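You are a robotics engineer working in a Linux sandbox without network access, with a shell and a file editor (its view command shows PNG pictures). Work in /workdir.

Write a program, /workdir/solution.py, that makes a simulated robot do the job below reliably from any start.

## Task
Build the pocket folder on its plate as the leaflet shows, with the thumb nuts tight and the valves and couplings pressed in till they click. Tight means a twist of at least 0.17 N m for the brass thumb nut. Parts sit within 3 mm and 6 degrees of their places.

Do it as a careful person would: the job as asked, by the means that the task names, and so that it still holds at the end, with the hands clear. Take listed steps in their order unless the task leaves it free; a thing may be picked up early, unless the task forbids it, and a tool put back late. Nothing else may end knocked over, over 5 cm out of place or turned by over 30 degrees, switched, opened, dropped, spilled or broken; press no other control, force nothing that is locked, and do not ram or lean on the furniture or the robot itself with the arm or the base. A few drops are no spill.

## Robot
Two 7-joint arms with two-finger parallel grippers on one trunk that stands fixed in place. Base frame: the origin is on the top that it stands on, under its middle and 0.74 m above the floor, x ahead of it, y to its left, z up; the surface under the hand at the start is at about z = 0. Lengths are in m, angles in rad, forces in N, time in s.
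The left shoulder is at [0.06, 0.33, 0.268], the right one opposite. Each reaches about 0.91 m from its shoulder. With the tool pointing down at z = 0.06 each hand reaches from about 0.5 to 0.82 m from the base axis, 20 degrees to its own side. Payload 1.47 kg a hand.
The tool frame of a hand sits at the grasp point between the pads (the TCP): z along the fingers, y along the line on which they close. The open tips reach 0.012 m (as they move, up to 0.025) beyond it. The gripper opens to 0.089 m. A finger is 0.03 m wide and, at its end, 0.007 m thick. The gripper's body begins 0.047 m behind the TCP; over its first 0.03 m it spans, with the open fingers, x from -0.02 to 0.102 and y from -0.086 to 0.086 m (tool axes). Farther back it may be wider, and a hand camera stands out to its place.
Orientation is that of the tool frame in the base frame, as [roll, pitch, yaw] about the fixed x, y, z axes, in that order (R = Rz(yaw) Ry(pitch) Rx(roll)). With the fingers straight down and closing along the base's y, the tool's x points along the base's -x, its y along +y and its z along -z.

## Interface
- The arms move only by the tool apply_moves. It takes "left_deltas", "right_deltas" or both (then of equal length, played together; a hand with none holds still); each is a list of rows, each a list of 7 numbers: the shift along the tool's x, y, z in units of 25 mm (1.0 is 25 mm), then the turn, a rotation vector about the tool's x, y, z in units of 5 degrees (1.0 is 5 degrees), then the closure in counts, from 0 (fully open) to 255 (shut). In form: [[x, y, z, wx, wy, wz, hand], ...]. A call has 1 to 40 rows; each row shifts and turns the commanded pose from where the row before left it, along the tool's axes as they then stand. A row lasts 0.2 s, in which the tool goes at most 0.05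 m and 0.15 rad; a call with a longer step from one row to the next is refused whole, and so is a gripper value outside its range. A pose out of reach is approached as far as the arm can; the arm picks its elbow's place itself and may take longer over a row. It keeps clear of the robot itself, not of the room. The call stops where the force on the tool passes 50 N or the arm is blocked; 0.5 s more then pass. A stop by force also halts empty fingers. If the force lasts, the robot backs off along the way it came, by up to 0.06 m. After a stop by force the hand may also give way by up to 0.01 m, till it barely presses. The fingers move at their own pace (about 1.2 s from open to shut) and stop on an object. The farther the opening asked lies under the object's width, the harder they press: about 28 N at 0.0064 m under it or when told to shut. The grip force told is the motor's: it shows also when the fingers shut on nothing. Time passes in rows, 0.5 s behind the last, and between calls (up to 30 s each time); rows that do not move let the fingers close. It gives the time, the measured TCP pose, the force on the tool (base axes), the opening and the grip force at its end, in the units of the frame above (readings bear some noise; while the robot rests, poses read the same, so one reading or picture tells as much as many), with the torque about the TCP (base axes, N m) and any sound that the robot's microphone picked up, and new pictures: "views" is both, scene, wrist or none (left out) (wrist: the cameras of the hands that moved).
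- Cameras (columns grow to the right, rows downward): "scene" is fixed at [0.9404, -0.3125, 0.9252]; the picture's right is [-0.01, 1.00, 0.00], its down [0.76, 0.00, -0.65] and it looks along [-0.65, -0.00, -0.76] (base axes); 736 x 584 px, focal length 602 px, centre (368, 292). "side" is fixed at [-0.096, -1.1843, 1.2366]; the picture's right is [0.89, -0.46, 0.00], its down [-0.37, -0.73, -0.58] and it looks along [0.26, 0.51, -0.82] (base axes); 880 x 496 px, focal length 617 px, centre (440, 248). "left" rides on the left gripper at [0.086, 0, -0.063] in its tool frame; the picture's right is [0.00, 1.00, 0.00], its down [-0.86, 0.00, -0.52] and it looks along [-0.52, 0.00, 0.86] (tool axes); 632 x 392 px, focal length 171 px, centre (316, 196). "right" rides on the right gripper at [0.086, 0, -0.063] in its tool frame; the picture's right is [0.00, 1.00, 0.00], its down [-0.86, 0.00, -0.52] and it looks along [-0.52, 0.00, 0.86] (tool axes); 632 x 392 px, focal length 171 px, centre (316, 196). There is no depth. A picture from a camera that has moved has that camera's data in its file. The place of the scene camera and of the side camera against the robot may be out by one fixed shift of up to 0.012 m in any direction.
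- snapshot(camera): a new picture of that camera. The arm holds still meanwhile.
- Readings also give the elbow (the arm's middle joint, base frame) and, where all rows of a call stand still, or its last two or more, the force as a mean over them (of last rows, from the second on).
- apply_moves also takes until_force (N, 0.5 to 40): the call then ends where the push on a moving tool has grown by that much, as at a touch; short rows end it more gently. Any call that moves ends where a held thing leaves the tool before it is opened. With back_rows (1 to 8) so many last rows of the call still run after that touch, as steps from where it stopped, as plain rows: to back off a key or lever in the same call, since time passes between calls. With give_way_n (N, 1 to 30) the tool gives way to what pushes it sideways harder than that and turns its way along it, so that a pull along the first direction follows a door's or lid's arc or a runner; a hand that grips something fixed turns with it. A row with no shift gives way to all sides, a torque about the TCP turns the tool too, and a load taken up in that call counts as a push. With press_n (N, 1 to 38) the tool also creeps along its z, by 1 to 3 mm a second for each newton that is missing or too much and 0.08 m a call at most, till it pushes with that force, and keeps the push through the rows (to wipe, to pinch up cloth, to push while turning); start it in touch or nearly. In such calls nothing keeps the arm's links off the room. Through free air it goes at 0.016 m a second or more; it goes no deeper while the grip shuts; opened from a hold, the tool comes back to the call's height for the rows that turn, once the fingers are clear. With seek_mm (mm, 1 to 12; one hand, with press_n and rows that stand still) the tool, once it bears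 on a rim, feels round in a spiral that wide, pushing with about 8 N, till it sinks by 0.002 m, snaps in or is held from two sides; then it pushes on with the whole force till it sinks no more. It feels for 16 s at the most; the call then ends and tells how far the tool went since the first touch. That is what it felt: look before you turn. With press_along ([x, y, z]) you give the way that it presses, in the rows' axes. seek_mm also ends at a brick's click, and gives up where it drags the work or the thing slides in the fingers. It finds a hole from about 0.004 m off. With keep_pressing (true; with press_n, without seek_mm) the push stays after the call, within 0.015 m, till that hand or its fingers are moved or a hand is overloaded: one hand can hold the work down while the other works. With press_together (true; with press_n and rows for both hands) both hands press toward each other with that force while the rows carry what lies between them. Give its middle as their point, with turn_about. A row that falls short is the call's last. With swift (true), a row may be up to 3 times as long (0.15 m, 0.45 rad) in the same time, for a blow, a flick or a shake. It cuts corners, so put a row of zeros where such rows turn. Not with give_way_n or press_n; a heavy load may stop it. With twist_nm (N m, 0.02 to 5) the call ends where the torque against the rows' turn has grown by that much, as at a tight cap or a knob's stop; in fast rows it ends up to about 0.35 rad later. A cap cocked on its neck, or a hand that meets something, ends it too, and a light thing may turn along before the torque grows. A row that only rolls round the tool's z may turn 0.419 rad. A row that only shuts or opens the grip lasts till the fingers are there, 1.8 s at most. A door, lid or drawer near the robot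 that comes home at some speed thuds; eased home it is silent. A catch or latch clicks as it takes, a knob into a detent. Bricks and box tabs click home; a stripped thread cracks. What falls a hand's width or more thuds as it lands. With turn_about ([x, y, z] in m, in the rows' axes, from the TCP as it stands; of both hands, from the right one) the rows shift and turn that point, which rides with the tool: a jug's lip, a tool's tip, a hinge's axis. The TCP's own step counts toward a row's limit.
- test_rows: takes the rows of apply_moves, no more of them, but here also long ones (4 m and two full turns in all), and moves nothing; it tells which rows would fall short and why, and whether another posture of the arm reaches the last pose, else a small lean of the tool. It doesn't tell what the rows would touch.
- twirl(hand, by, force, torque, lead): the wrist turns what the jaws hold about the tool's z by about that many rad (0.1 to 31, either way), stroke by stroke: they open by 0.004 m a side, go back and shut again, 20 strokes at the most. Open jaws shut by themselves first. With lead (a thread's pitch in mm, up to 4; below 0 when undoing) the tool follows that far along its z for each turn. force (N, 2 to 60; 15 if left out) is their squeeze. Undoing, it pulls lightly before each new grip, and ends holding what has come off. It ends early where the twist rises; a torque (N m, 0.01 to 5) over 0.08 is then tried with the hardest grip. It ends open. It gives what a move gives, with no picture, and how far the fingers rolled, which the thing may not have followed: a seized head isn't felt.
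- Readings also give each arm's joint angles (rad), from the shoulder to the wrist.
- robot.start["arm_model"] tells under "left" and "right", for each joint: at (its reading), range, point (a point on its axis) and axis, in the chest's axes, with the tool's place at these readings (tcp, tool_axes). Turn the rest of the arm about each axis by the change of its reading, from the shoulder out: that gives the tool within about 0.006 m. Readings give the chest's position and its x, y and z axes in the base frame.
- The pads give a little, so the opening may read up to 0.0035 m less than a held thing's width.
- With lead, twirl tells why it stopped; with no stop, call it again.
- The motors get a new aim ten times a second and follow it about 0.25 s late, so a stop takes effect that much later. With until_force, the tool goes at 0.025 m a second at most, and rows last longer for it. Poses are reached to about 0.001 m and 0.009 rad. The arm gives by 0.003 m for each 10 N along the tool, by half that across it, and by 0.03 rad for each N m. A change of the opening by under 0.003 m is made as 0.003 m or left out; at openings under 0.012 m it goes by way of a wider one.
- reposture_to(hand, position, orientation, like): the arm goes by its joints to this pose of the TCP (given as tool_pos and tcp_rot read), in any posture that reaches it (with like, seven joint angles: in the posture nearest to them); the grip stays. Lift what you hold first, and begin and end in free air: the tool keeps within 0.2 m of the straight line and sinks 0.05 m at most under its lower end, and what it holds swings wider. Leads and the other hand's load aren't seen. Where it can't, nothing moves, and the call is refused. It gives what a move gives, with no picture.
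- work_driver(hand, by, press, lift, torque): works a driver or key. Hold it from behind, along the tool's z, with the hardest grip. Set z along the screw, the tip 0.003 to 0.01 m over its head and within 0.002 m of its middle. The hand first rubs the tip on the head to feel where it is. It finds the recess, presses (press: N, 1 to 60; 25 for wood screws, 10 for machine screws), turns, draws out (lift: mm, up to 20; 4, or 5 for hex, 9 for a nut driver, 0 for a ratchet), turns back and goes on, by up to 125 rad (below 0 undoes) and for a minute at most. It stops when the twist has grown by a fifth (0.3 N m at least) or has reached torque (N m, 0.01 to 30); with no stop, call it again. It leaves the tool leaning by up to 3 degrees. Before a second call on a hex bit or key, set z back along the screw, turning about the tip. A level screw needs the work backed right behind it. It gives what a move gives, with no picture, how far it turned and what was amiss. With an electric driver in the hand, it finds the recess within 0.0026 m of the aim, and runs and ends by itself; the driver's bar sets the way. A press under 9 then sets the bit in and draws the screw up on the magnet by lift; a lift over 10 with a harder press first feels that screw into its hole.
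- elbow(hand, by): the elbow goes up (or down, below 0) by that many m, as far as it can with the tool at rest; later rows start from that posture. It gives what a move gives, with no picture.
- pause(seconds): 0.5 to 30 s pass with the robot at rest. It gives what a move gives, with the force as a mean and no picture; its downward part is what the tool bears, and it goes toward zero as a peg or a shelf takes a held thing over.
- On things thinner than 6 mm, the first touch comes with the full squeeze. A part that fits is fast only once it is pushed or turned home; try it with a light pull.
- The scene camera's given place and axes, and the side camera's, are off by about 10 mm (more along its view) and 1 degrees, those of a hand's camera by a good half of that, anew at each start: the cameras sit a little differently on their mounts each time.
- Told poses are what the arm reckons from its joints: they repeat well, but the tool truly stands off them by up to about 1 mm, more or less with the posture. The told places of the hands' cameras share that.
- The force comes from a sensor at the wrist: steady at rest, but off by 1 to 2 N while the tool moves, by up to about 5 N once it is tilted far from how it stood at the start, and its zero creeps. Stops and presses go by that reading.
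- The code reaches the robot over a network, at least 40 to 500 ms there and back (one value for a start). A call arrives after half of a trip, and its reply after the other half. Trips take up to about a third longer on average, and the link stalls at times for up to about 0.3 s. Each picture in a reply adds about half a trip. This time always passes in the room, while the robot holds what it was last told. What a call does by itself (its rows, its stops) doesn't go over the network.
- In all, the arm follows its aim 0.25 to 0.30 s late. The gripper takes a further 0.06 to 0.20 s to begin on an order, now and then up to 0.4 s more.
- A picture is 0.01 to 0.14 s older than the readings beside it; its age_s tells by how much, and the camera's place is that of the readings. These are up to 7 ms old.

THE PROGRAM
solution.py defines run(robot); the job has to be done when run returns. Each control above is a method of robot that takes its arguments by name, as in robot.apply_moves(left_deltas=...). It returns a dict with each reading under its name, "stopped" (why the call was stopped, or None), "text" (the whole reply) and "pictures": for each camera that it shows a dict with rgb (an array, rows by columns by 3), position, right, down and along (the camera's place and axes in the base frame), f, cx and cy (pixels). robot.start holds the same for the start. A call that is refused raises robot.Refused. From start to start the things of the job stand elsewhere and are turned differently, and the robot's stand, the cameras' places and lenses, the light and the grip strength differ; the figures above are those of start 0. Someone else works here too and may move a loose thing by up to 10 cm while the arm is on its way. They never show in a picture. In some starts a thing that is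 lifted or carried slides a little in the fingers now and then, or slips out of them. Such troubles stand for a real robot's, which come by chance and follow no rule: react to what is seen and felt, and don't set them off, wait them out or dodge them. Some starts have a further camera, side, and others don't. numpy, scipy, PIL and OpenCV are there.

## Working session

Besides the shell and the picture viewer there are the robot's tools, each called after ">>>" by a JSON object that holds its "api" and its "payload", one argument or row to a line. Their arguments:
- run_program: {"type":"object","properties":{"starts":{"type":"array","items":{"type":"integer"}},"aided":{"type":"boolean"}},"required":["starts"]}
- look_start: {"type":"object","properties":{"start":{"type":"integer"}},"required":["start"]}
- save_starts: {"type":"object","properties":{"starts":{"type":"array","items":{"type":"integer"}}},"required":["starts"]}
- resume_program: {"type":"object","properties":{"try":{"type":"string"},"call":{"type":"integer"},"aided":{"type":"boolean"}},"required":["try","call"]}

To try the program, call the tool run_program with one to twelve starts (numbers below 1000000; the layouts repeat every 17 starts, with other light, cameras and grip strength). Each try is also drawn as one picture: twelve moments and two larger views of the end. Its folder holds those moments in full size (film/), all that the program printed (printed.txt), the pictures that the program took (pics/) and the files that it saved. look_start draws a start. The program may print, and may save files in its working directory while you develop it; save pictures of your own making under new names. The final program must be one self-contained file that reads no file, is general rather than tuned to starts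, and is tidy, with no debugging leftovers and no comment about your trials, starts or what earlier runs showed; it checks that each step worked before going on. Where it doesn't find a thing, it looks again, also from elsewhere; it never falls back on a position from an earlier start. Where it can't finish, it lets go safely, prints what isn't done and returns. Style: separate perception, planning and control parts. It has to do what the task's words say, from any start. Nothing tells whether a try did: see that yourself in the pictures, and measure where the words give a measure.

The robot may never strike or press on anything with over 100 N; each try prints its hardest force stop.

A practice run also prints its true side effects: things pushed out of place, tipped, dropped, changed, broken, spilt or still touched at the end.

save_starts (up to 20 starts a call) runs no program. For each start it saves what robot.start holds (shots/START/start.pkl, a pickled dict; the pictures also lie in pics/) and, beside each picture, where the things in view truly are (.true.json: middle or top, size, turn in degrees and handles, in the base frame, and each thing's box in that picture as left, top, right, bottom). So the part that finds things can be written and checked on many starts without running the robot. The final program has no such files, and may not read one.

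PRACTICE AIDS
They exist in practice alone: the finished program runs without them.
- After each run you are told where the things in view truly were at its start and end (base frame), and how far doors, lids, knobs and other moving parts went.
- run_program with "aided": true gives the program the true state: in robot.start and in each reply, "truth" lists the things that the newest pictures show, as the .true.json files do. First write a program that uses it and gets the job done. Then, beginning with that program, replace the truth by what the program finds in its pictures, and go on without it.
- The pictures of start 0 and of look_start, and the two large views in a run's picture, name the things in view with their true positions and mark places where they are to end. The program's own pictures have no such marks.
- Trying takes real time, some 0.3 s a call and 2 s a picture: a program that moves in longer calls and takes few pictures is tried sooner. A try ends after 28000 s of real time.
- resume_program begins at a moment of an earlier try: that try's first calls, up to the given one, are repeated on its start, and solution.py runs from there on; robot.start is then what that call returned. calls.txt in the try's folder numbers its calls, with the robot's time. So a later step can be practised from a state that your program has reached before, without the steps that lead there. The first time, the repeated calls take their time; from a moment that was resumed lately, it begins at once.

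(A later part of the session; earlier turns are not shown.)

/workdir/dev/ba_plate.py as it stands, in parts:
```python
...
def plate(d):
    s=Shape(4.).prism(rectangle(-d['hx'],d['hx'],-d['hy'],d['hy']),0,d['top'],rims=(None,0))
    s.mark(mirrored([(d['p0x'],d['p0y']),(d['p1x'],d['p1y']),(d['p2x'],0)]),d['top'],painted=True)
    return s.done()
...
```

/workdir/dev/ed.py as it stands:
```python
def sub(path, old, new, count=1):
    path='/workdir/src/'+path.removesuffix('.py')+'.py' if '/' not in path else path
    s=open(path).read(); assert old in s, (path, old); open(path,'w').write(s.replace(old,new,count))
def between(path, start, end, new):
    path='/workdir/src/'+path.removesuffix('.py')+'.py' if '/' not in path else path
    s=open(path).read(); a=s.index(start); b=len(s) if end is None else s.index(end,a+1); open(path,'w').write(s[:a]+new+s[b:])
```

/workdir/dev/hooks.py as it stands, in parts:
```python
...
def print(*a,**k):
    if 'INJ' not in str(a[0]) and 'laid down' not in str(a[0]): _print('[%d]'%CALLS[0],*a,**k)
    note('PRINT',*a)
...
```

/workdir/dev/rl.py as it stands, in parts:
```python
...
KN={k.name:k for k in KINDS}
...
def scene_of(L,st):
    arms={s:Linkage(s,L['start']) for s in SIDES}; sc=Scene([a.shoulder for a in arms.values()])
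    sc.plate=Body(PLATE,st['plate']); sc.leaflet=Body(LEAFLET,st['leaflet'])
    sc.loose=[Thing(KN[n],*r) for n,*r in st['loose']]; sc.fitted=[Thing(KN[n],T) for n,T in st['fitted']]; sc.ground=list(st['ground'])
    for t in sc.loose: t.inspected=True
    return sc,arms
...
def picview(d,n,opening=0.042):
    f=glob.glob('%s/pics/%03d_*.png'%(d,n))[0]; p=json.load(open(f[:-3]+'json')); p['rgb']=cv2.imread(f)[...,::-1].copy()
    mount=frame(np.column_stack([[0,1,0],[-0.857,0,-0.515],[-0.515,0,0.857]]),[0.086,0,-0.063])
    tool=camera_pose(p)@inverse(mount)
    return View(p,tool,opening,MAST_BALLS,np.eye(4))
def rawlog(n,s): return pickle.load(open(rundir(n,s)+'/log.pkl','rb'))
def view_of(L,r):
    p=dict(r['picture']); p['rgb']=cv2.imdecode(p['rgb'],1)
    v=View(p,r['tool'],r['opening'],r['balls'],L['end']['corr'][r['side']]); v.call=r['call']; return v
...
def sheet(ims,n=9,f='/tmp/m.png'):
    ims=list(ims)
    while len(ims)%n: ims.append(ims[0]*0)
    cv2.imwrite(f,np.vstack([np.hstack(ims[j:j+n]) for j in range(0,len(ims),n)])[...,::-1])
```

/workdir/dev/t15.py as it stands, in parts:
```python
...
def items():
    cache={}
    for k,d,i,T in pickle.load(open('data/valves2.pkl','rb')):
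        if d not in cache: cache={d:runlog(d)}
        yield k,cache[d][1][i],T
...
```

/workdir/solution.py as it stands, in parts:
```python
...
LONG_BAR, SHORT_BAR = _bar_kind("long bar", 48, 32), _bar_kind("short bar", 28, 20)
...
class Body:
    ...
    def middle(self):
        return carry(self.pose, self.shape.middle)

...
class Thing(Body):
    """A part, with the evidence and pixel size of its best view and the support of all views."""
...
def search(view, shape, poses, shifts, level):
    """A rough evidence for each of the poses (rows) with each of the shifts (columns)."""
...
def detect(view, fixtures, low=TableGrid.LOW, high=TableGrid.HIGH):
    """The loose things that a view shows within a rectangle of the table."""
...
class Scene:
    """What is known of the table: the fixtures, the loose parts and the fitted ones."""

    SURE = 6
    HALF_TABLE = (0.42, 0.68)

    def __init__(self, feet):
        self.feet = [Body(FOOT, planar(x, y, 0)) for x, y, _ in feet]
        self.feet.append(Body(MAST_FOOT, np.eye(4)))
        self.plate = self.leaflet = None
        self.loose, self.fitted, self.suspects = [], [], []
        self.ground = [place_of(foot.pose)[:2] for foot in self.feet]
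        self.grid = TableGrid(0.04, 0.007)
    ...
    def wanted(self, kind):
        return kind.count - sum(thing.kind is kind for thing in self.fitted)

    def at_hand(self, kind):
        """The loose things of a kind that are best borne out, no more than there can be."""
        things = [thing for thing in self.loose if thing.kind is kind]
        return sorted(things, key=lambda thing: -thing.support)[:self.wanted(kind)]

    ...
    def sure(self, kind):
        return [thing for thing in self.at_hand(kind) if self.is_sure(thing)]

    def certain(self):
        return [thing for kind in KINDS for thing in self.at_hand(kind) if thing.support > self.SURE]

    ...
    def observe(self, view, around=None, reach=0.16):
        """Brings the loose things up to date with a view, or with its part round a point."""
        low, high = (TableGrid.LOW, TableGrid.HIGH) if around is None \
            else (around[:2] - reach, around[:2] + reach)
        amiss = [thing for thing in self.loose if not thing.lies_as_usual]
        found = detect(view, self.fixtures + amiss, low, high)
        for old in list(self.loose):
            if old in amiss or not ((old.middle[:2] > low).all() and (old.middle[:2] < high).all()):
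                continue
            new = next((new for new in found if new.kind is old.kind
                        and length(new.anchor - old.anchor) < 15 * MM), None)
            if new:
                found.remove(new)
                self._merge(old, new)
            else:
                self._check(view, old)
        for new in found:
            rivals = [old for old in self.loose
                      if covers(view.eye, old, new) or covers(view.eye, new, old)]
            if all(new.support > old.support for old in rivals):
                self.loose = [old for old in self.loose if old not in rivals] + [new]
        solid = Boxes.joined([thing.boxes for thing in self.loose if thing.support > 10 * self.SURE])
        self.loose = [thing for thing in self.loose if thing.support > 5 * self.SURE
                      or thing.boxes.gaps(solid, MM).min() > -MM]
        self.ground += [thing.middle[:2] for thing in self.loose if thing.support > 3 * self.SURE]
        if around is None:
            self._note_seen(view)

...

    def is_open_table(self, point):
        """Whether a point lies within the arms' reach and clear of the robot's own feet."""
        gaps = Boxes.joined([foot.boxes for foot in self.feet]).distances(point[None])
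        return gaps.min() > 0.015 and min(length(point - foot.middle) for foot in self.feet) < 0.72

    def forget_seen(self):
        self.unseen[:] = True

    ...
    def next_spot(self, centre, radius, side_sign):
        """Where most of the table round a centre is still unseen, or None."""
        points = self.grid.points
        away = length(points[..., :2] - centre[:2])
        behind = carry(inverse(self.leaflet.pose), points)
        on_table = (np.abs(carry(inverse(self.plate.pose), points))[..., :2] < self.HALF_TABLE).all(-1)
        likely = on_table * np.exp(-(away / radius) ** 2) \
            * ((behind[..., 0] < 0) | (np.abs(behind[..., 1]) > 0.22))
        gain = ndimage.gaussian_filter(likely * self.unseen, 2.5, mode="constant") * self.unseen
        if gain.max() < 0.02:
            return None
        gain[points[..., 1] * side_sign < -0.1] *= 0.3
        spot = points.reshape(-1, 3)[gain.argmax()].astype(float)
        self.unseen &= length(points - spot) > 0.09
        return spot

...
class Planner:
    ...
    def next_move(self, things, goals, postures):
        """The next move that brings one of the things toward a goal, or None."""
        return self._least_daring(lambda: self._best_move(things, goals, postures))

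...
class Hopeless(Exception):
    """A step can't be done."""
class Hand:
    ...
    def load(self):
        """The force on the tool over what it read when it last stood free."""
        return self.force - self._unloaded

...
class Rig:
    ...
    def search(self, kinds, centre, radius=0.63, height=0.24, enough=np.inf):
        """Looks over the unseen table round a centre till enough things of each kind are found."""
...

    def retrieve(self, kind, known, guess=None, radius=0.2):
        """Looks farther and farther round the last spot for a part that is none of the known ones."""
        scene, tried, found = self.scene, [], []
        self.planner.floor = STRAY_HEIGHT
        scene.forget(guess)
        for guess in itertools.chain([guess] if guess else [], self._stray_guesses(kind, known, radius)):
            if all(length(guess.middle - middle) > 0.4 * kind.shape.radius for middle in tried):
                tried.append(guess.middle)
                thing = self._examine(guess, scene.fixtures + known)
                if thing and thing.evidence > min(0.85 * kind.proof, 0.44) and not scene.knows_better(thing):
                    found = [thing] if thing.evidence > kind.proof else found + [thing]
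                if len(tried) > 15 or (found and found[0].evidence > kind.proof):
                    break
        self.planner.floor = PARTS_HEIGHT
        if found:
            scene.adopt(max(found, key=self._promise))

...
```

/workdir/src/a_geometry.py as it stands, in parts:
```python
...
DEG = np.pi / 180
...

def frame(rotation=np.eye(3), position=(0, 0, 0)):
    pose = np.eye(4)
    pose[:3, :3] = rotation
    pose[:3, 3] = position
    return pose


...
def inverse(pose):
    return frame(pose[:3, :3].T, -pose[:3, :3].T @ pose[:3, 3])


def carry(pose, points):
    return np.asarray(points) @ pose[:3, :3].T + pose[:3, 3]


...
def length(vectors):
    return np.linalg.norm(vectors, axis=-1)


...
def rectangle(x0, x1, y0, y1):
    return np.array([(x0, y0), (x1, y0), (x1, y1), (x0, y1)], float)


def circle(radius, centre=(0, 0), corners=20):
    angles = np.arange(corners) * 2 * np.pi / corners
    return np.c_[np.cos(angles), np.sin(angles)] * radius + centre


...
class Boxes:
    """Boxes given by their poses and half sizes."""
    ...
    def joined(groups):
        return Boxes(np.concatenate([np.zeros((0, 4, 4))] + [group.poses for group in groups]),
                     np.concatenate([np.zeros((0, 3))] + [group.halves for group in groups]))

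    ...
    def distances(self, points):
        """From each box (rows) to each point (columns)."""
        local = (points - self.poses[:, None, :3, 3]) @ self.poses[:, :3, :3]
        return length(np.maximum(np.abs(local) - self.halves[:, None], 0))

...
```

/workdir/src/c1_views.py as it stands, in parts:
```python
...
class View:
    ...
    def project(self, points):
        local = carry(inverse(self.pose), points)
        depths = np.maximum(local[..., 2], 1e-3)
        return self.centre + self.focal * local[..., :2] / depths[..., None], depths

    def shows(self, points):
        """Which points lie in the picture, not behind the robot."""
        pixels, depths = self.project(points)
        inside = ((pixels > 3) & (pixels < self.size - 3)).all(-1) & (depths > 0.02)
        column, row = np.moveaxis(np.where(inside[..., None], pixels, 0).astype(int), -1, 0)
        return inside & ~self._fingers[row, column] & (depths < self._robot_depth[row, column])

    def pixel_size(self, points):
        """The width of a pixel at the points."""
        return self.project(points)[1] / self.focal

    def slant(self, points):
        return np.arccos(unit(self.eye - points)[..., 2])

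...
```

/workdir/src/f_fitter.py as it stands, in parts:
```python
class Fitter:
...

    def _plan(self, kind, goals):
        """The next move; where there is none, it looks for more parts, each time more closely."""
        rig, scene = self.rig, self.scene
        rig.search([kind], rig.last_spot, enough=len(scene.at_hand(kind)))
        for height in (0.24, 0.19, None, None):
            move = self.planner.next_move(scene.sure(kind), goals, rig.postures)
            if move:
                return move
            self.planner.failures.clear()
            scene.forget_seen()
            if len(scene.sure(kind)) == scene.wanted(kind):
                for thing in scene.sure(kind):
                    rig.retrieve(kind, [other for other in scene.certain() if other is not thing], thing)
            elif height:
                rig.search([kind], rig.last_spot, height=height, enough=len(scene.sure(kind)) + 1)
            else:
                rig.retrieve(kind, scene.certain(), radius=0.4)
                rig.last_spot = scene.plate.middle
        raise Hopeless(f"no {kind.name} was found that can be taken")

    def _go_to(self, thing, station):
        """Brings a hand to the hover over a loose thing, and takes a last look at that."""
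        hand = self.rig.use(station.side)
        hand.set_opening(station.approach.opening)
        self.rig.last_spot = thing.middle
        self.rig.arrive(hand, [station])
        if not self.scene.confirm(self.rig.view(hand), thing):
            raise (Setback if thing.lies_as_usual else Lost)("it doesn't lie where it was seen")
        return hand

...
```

View /tmp/m.png

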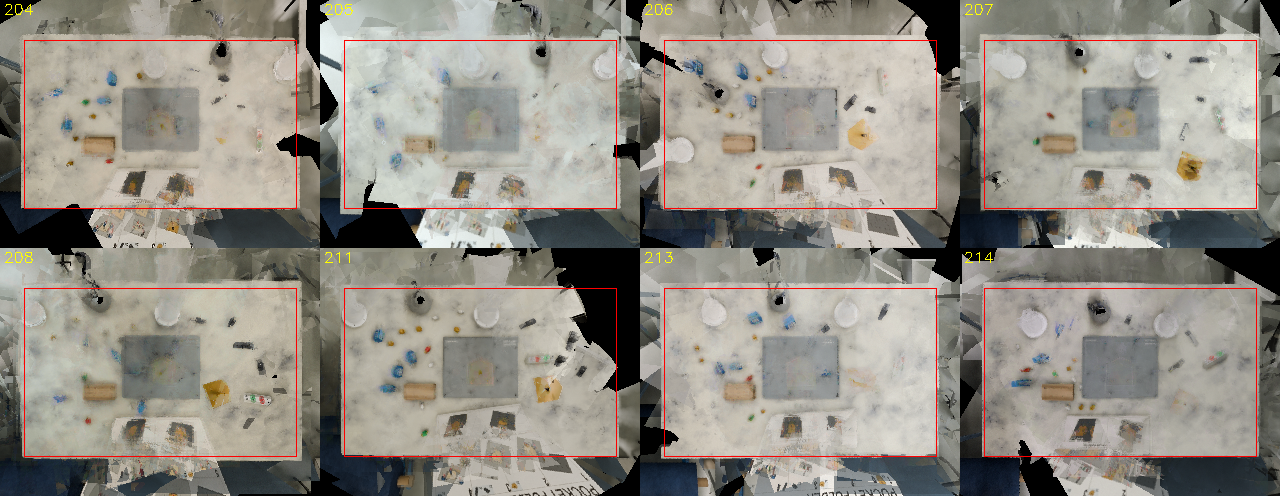

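```bash
cd /workdir && cat > /tmp/e.py <<'EOF'
exec(open('/workdir/dev/ed.py').read())
sub('c3_scene','HALF_TABLE = (0.42, 0.68)','HALF_TABLE = (0.43, 0.69)')
sub('c3_scene','''        found = detect(view, self.fixtures + amiss, low, high)
''','''        found = [thing for thing in detect(view, self.fixtures + amiss, low, high)
                 if self.is_on_table(thing.middle)]
''')
sub('c3_scene','''    def is_open_table(self, point):
        """Whether a point lies within the arms' reach and clear of the robot's own feet."""
        gaps = Boxes.joined([foot.boxes for foot in self.feet]).distances(point[None])
        return gaps.min() > 0.015 and min(length(point - foot.middle) for foot in self.feet) < 0.72
''','''    def is_on_table(self, points):
        """Which points lie over the table, in whose middle the plate is fixed."""
        return (np.abs(carry(inverse(self.plate.pose), points))[..., :2] < self.HALF_TABLE).all(-1)

    def is_open_table(self, point):
        """Whether a point lies on the table, within the arms' reach and clear of the robot's own feet."""
        gaps = Boxes.joined([foot.boxes for foot in self.feet]).distances(point[None])
        return self.is_on_table(point) and gaps.min() > 0.015 \\
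            and min(length(point - foot.middle) for foot in self.feet) < 0.72
''')
sub('c3_scene','''        on_table = (np.abs(carry(inverse(self.plate.pose), points))[..., :2] < self.HALF_TABLE).all(-1)
        likely = on_table * np.exp''','''        likely = self.is_on_table(points) * np.exp''')
src=open('/workdir/src/f_fitter.py').read()
a=src.index('    def _plan(self, kind, goals):'); b=src.index('    def _go_to(')
sub('f_fitter',src[a:b],'''    def _plan(self, kind, goals):
        """The next move; where there is none, it looks for parts again."""
        for things in self.rig.sightings(kind):
            move = self.planner.next_move(things, goals, self.rig.postures)
            if move:
                return move
            self.planner.failures.clear()
        raise Hopeless(f"no {kind.name} was found that can be taken")

''')
sub('e2_rig','''    def retrieve(self, kind, known''','''    def sightings(self, kind):
        """Yields the sure things of a kind after ever closer looks, at last afresh over the whole table."""
        scene = self.scene
        self.search([kind], self.last_spot, enough=len(scene.at_hand(kind)))
        yield scene.sure(kind)
        for height in (0.24, 0.19, None):
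            yield self._look_again(kind, height)
        self.last_spot = scene.plate.middle
        scene.loose = [thing for thing in scene.loose if thing.kind is not kind]
        for height in (0.24, None):
            yield self._look_again(kind, height)

    def _look_again(self, kind, height):
        """Examines the things of a kind; where one lacks, it is sought from a height, else as a stray."""
        scene = self.scene
        scene.forget_seen()
        if len(scene.sure(kind)) == scene.wanted(kind):
            for thing in scene.sure(kind):
                self.retrieve(kind, [other for other in scene.certain() if other is not thing], thing)
        elif height:
            self.search([kind], self.last_spot, height=height, enough=len(scene.sure(kind)) + 1)
        else:
            self.retrieve(kind, scene.certain(), radius=0.4)
        return scene.sure(kind)

    def retrieve(self, kind, known''')
EOF
python /tmp/e.py; cp -r src bak/src22; python dev/build.py && cp solution.py bak/solution22.py && python -c "import solution" && awk 'length>110' solution.py; python -m pyflakes solution.py 2>&1 | head; diff bak/solution21.py solution.py | grep -c '^[<>]'; grep -n "_plan\b\|_plan'" dev/spies.py dev/inject.py; grep -n "^def carry" -A4 src/a_geometry.py
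cat > /tmp/a.py <<'EOF'
exec(open('/workdir/dev/rl.py').read())
seen={}
for d in sorted(glob.glob('/workdir/runs/04[3-9]_start*')+glob.glob('/workdir/runs/052_*'),reverse=True):
    s=int(d.split('start')[-1])%17
    if s in seen or not os.path.exists(d+'/log.pkl'): continue
    L=pickle.load(open(d+'/log.pkl','rb')); P=inverse(L['end']['plate']); pts=[]
    for v in L['views']:
        for n,T,ev,px,sup in v['state']['loose']:
            if sup>25: pts.append(carry(P,Thing(KN[n],T).middle)[:2])
    seen[s]=np.abs(pts).max(0).round(2)
print(sorted((k,list(map(float,v))) for k,v in seen.items()))
EOF
OMP_NUM_THREADS=1 python /tmp/a.py
```

```text
3355 lines, longest 110
python3.13: No module named pyflakes
59
dev/spies.py:2:spy(Fitter,'_plan',lambda r,s,kind,goals: ('SHOVE ' if isinstance(r,Shove) else 'RELAY down %s '%np.round(r.goals[0][2,:3]*-1,1) if r.goals is not goals else '')+tdesc(r))
67:def carry(pose, points):
68-    return np.asarray(points) @ pose[:3, :3].T + pose[:3, 3]
69-
70-
71-def raised(pose, height):
[(0, [0.29, 0.8]), (1, [0.31, 0.54]), (2, [0.32, 0.5]), (3, [0.32, 0.51]), (4, [0.4, 0.53]), (5, [0.24, 0.55]), (6, [0.29, 0.52]), (7, [0.33, 0.51]), (8, [0.28, 0.48]), (9, [0.28, 0.64]), (10, [0.25, 0.51]), (11, [0.25, 0.5]), (12, [0.64, 0.55]), (13, [0.32, 0.57]), (14, [0.29, 0.53]), (15, [0.25, 0.51]), (16, [0.3, 0.53])]
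```

```bash
cd /workdir && ls runs/053_start204/film | tr '\n' ' '; cat > dev/ends.py <<'EOF'
# crops the plate out of the last film moment of each try
import sys,glob,json,cv2,numpy as np,re
PL=eval(sys.argv[2]); ims=[]
for s,(x,y) in PL.items():
    d='/workdir/runs/%s_start%d'%(sys.argv[1],s); p=json.load(open(d+'/pics/000_scene.json'))
    fs=sorted(glob.glob(d+'/film/*.png')); ref=cv2.imread(d+'/pics/000_scene.png')
    im=[cv2.imread(f) for f in fs if 'end' not in f.split('/')[-1]][-1]
    v=np.array([x,y,0.03])-p['position']; z=v@p['along']; k=im.shape[1]/ref.shape[1]
    q=k*np.array([p['cx']+p['f']*(v@p['right'])/z,p['cy']+p['f']*(v@p['down'])/z]); sc=440/(0.42*p['f']*k/z)
    c=cv2.warpAffine(im,np.array([[sc,0,220-sc*q[0]],[0,sc,170-sc*q[1]]]),(440,340),flags=cv2.INTER_CUBIC)
    cv2.putText(c,str(s),(4,18),0,0.6,(0,0,255),2); ims.append(c)
while len(ims)%4: ims.append(ims[0]*0)
cv2.imwrite('/tmp/m.png',np.vstack([np.hstack(ims[j:j+4]) for j in range(0,len(ims),4)]))
EOF
python dev/ends.py 053 "{204:(.33,-.3),205:(.33,-.3),206:(.38,.19),207:(.33,.2),208:(.33,.3),209:(.33,-.3),210:(.33,.3),212:(.33,.2),213:(.33,.1),214:(.28,.1),215:(.33,.2)}"
```

```text
00_0s.png 01_53s.png 02_131s.png 03_212s.png 04_325s.png 05_500s.png 06_686s.png 07_893s.png 08_1101s.png 09_1357s.png 10_1672s.png 11_2054s.png 
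```

View /tmp/m.png

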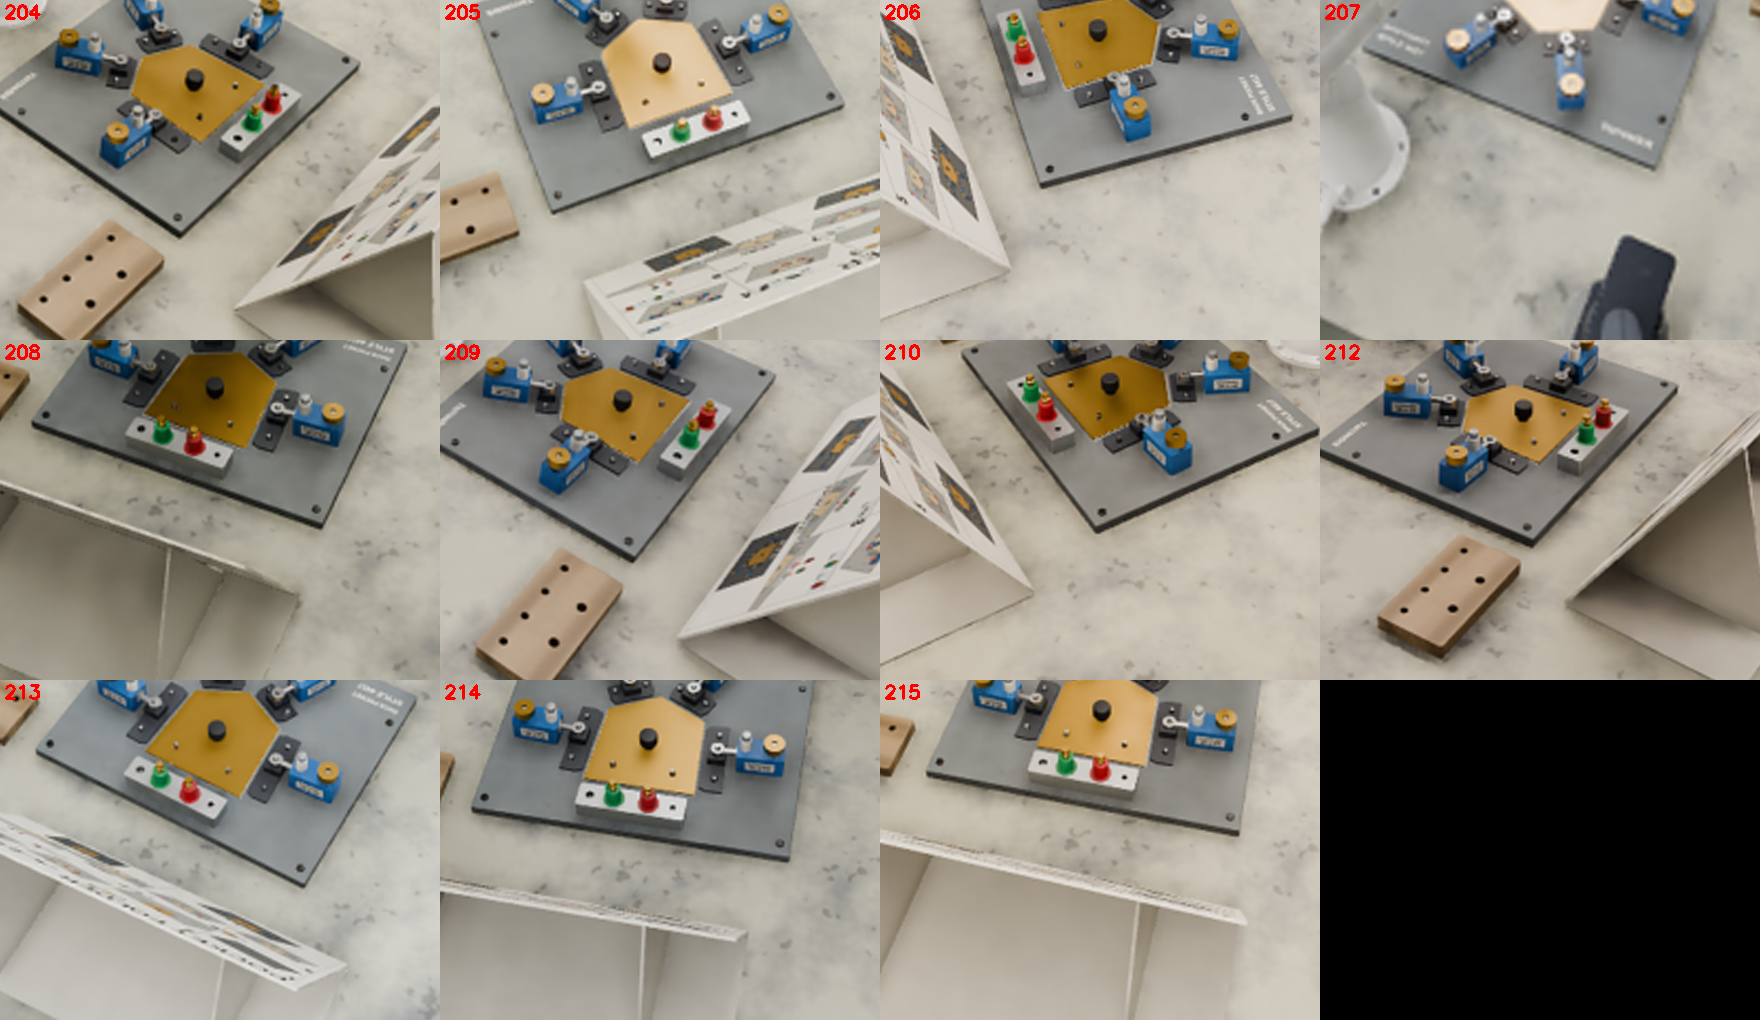

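```bash
cd /workdir && cat > /tmp/a.py <<'EOF'
exec(open('/workdir/dev/rl.py').read())
import warnings; warnings.simplefilter('ignore')
xs=np.arange(-0.66,0.66,0.006); ys=np.arange(-0.84,0.84,0.006)
G=np.stack(np.meshgrid(xs,ys,[0.0],indexing='ij'),-1)[:,:,0]
seen={}
for d in sorted(glob.glob('/workdir/runs/04[3-9]_start*')+glob.glob('/workdir/runs/052_*'),reverse=True):
    s=int(d.split('start')[-1])%17
    if s in seen or s in (1,2,3,4,7,9,10) or not os.path.exists(d+'/log.pkl'): continue
    L=pickle.load(open(d+'/log.pkl','rb')); T=L['end']['plate']; P=carry(T,G).reshape(-1,3); stack=[]; off=set()
    for r in L['views']:
        for n,Q,ev,px,sup in r['state']['loose']:
            p=carry(inverse(T),Thing(KN[n],Q).middle)[:2]
            if sup>25 and (np.abs(p)>(0.43,0.69)).any(): off.add((n,*map(float,p.round(2)),round(float(ev),2)))
    if off: print(d[-12:],off)
    for r in L['views'][:60]:
        v=view_of(L,r); ok=v.shows(P)&(v.pixel_size(P)<0.006)&(v.slant(P)<70*DEG)
        c=np.full((len(P),3),np.nan,np.float32); q=v.project(P[ok])[0].astype(int); c[ok]=v.colours[q[:,1].clip(0,391),q[:,0].clip(0,631)]; stack.append(c)
    im=np.nan_to_num(np.nanmedian(stack,0)).reshape(len(xs),len(ys),3).clip(0,255).astype(np.uint8).copy()
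    cv2.rectangle(im,(int((0.84-0.69)/0.006),int((0.66-0.43)/0.006)),(int((0.84+0.69)/0.006),int((0.66+0.43)/0.006)),(255,0,0),1)
    for o in off: cv2.circle(im,(int((0.84+o[2])/0.006),int((0.66+o[1])/0.006)),5,(0,255,0),1)
    cv2.putText(im,str(s),(3,14),0,0.5,(255,255,0),1); seen[s]=im
sheet([seen[k] for k in sorted(seen)],5)
EOF
OMP_NUM_THREADS=1 python /tmp/a.py
```

```text
049_start187 {('long bar', -0.29, -0.8, 0.62)}
049_start182 {('valve', 0.47, -0.34, 0.58), ('valve', -0.64, -0.07, 0.47), ('valve', 0.47, -0.35, 0.58), ('valve', 0.47, -0.34, 0.59)}
```

View /tmp/m.png

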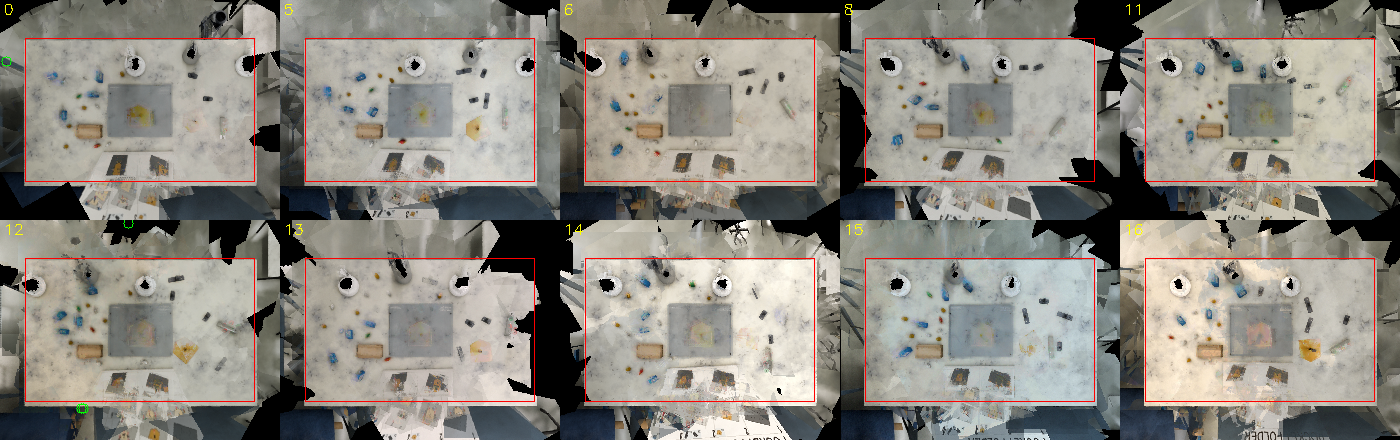

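```bash
cd /workdir && cat > /tmp/a.py <<'EOF'
exec(open('/workdir/dev/rl.py').read())
L=rawlog(52,194); st=[v for v in L['views'] if v['state']['loose']][12]['state']; sc,arms=scene_of(L,st)
class R(Rig):
    def __init__(s): s.scene=sc; s.last_spot=np.zeros(3)
    def search(s,k,c,**o): print(' search',np.round(c,2),o)
    def retrieve(s,k,known,g=None,radius=0.2): print(' retrieve',g is not None,radius)
for t in R().sightings(LONG_BAR): print(len(t))
sc.loose=[]
for n in (50,166):
    sc.observe(picview('/workdir/runs/053_start211',n,0.088)); print(n,[(t.kind.name,np.round(t.middle[:2],2).tolist()) for t in sc.loose if t.kind in (LONG_BAR,SHORT_BAR)],len(sc.loose))
print(sc.is_open_table(np.array([0.4,-0.41,0.01])),sc.is_open_table(np.array([0.19,0.77,0.01])),sc.next_spot(sc.plate.middle,0.63,1))
EOF
OMP_NUM_THREADS=1 python /tmp/a.py; cmp solution.py bak/solution22.py && echo built
```

```text
 search [0. 0. 0.] {'enough': 2}
2
 retrieve True 0.2
 retrieve True 0.2
2
 retrieve True 0.2
 retrieve True 0.2
2
 retrieve True 0.2
 retrieve True 0.2
2
 search [0.32 0.3  0.03] {'height': 0.24, 'enough': 1}
0
 retrieve False 0.4
0
50 [] 7
166 [] 10
False True [0.28  0.32  0.007]
built
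```

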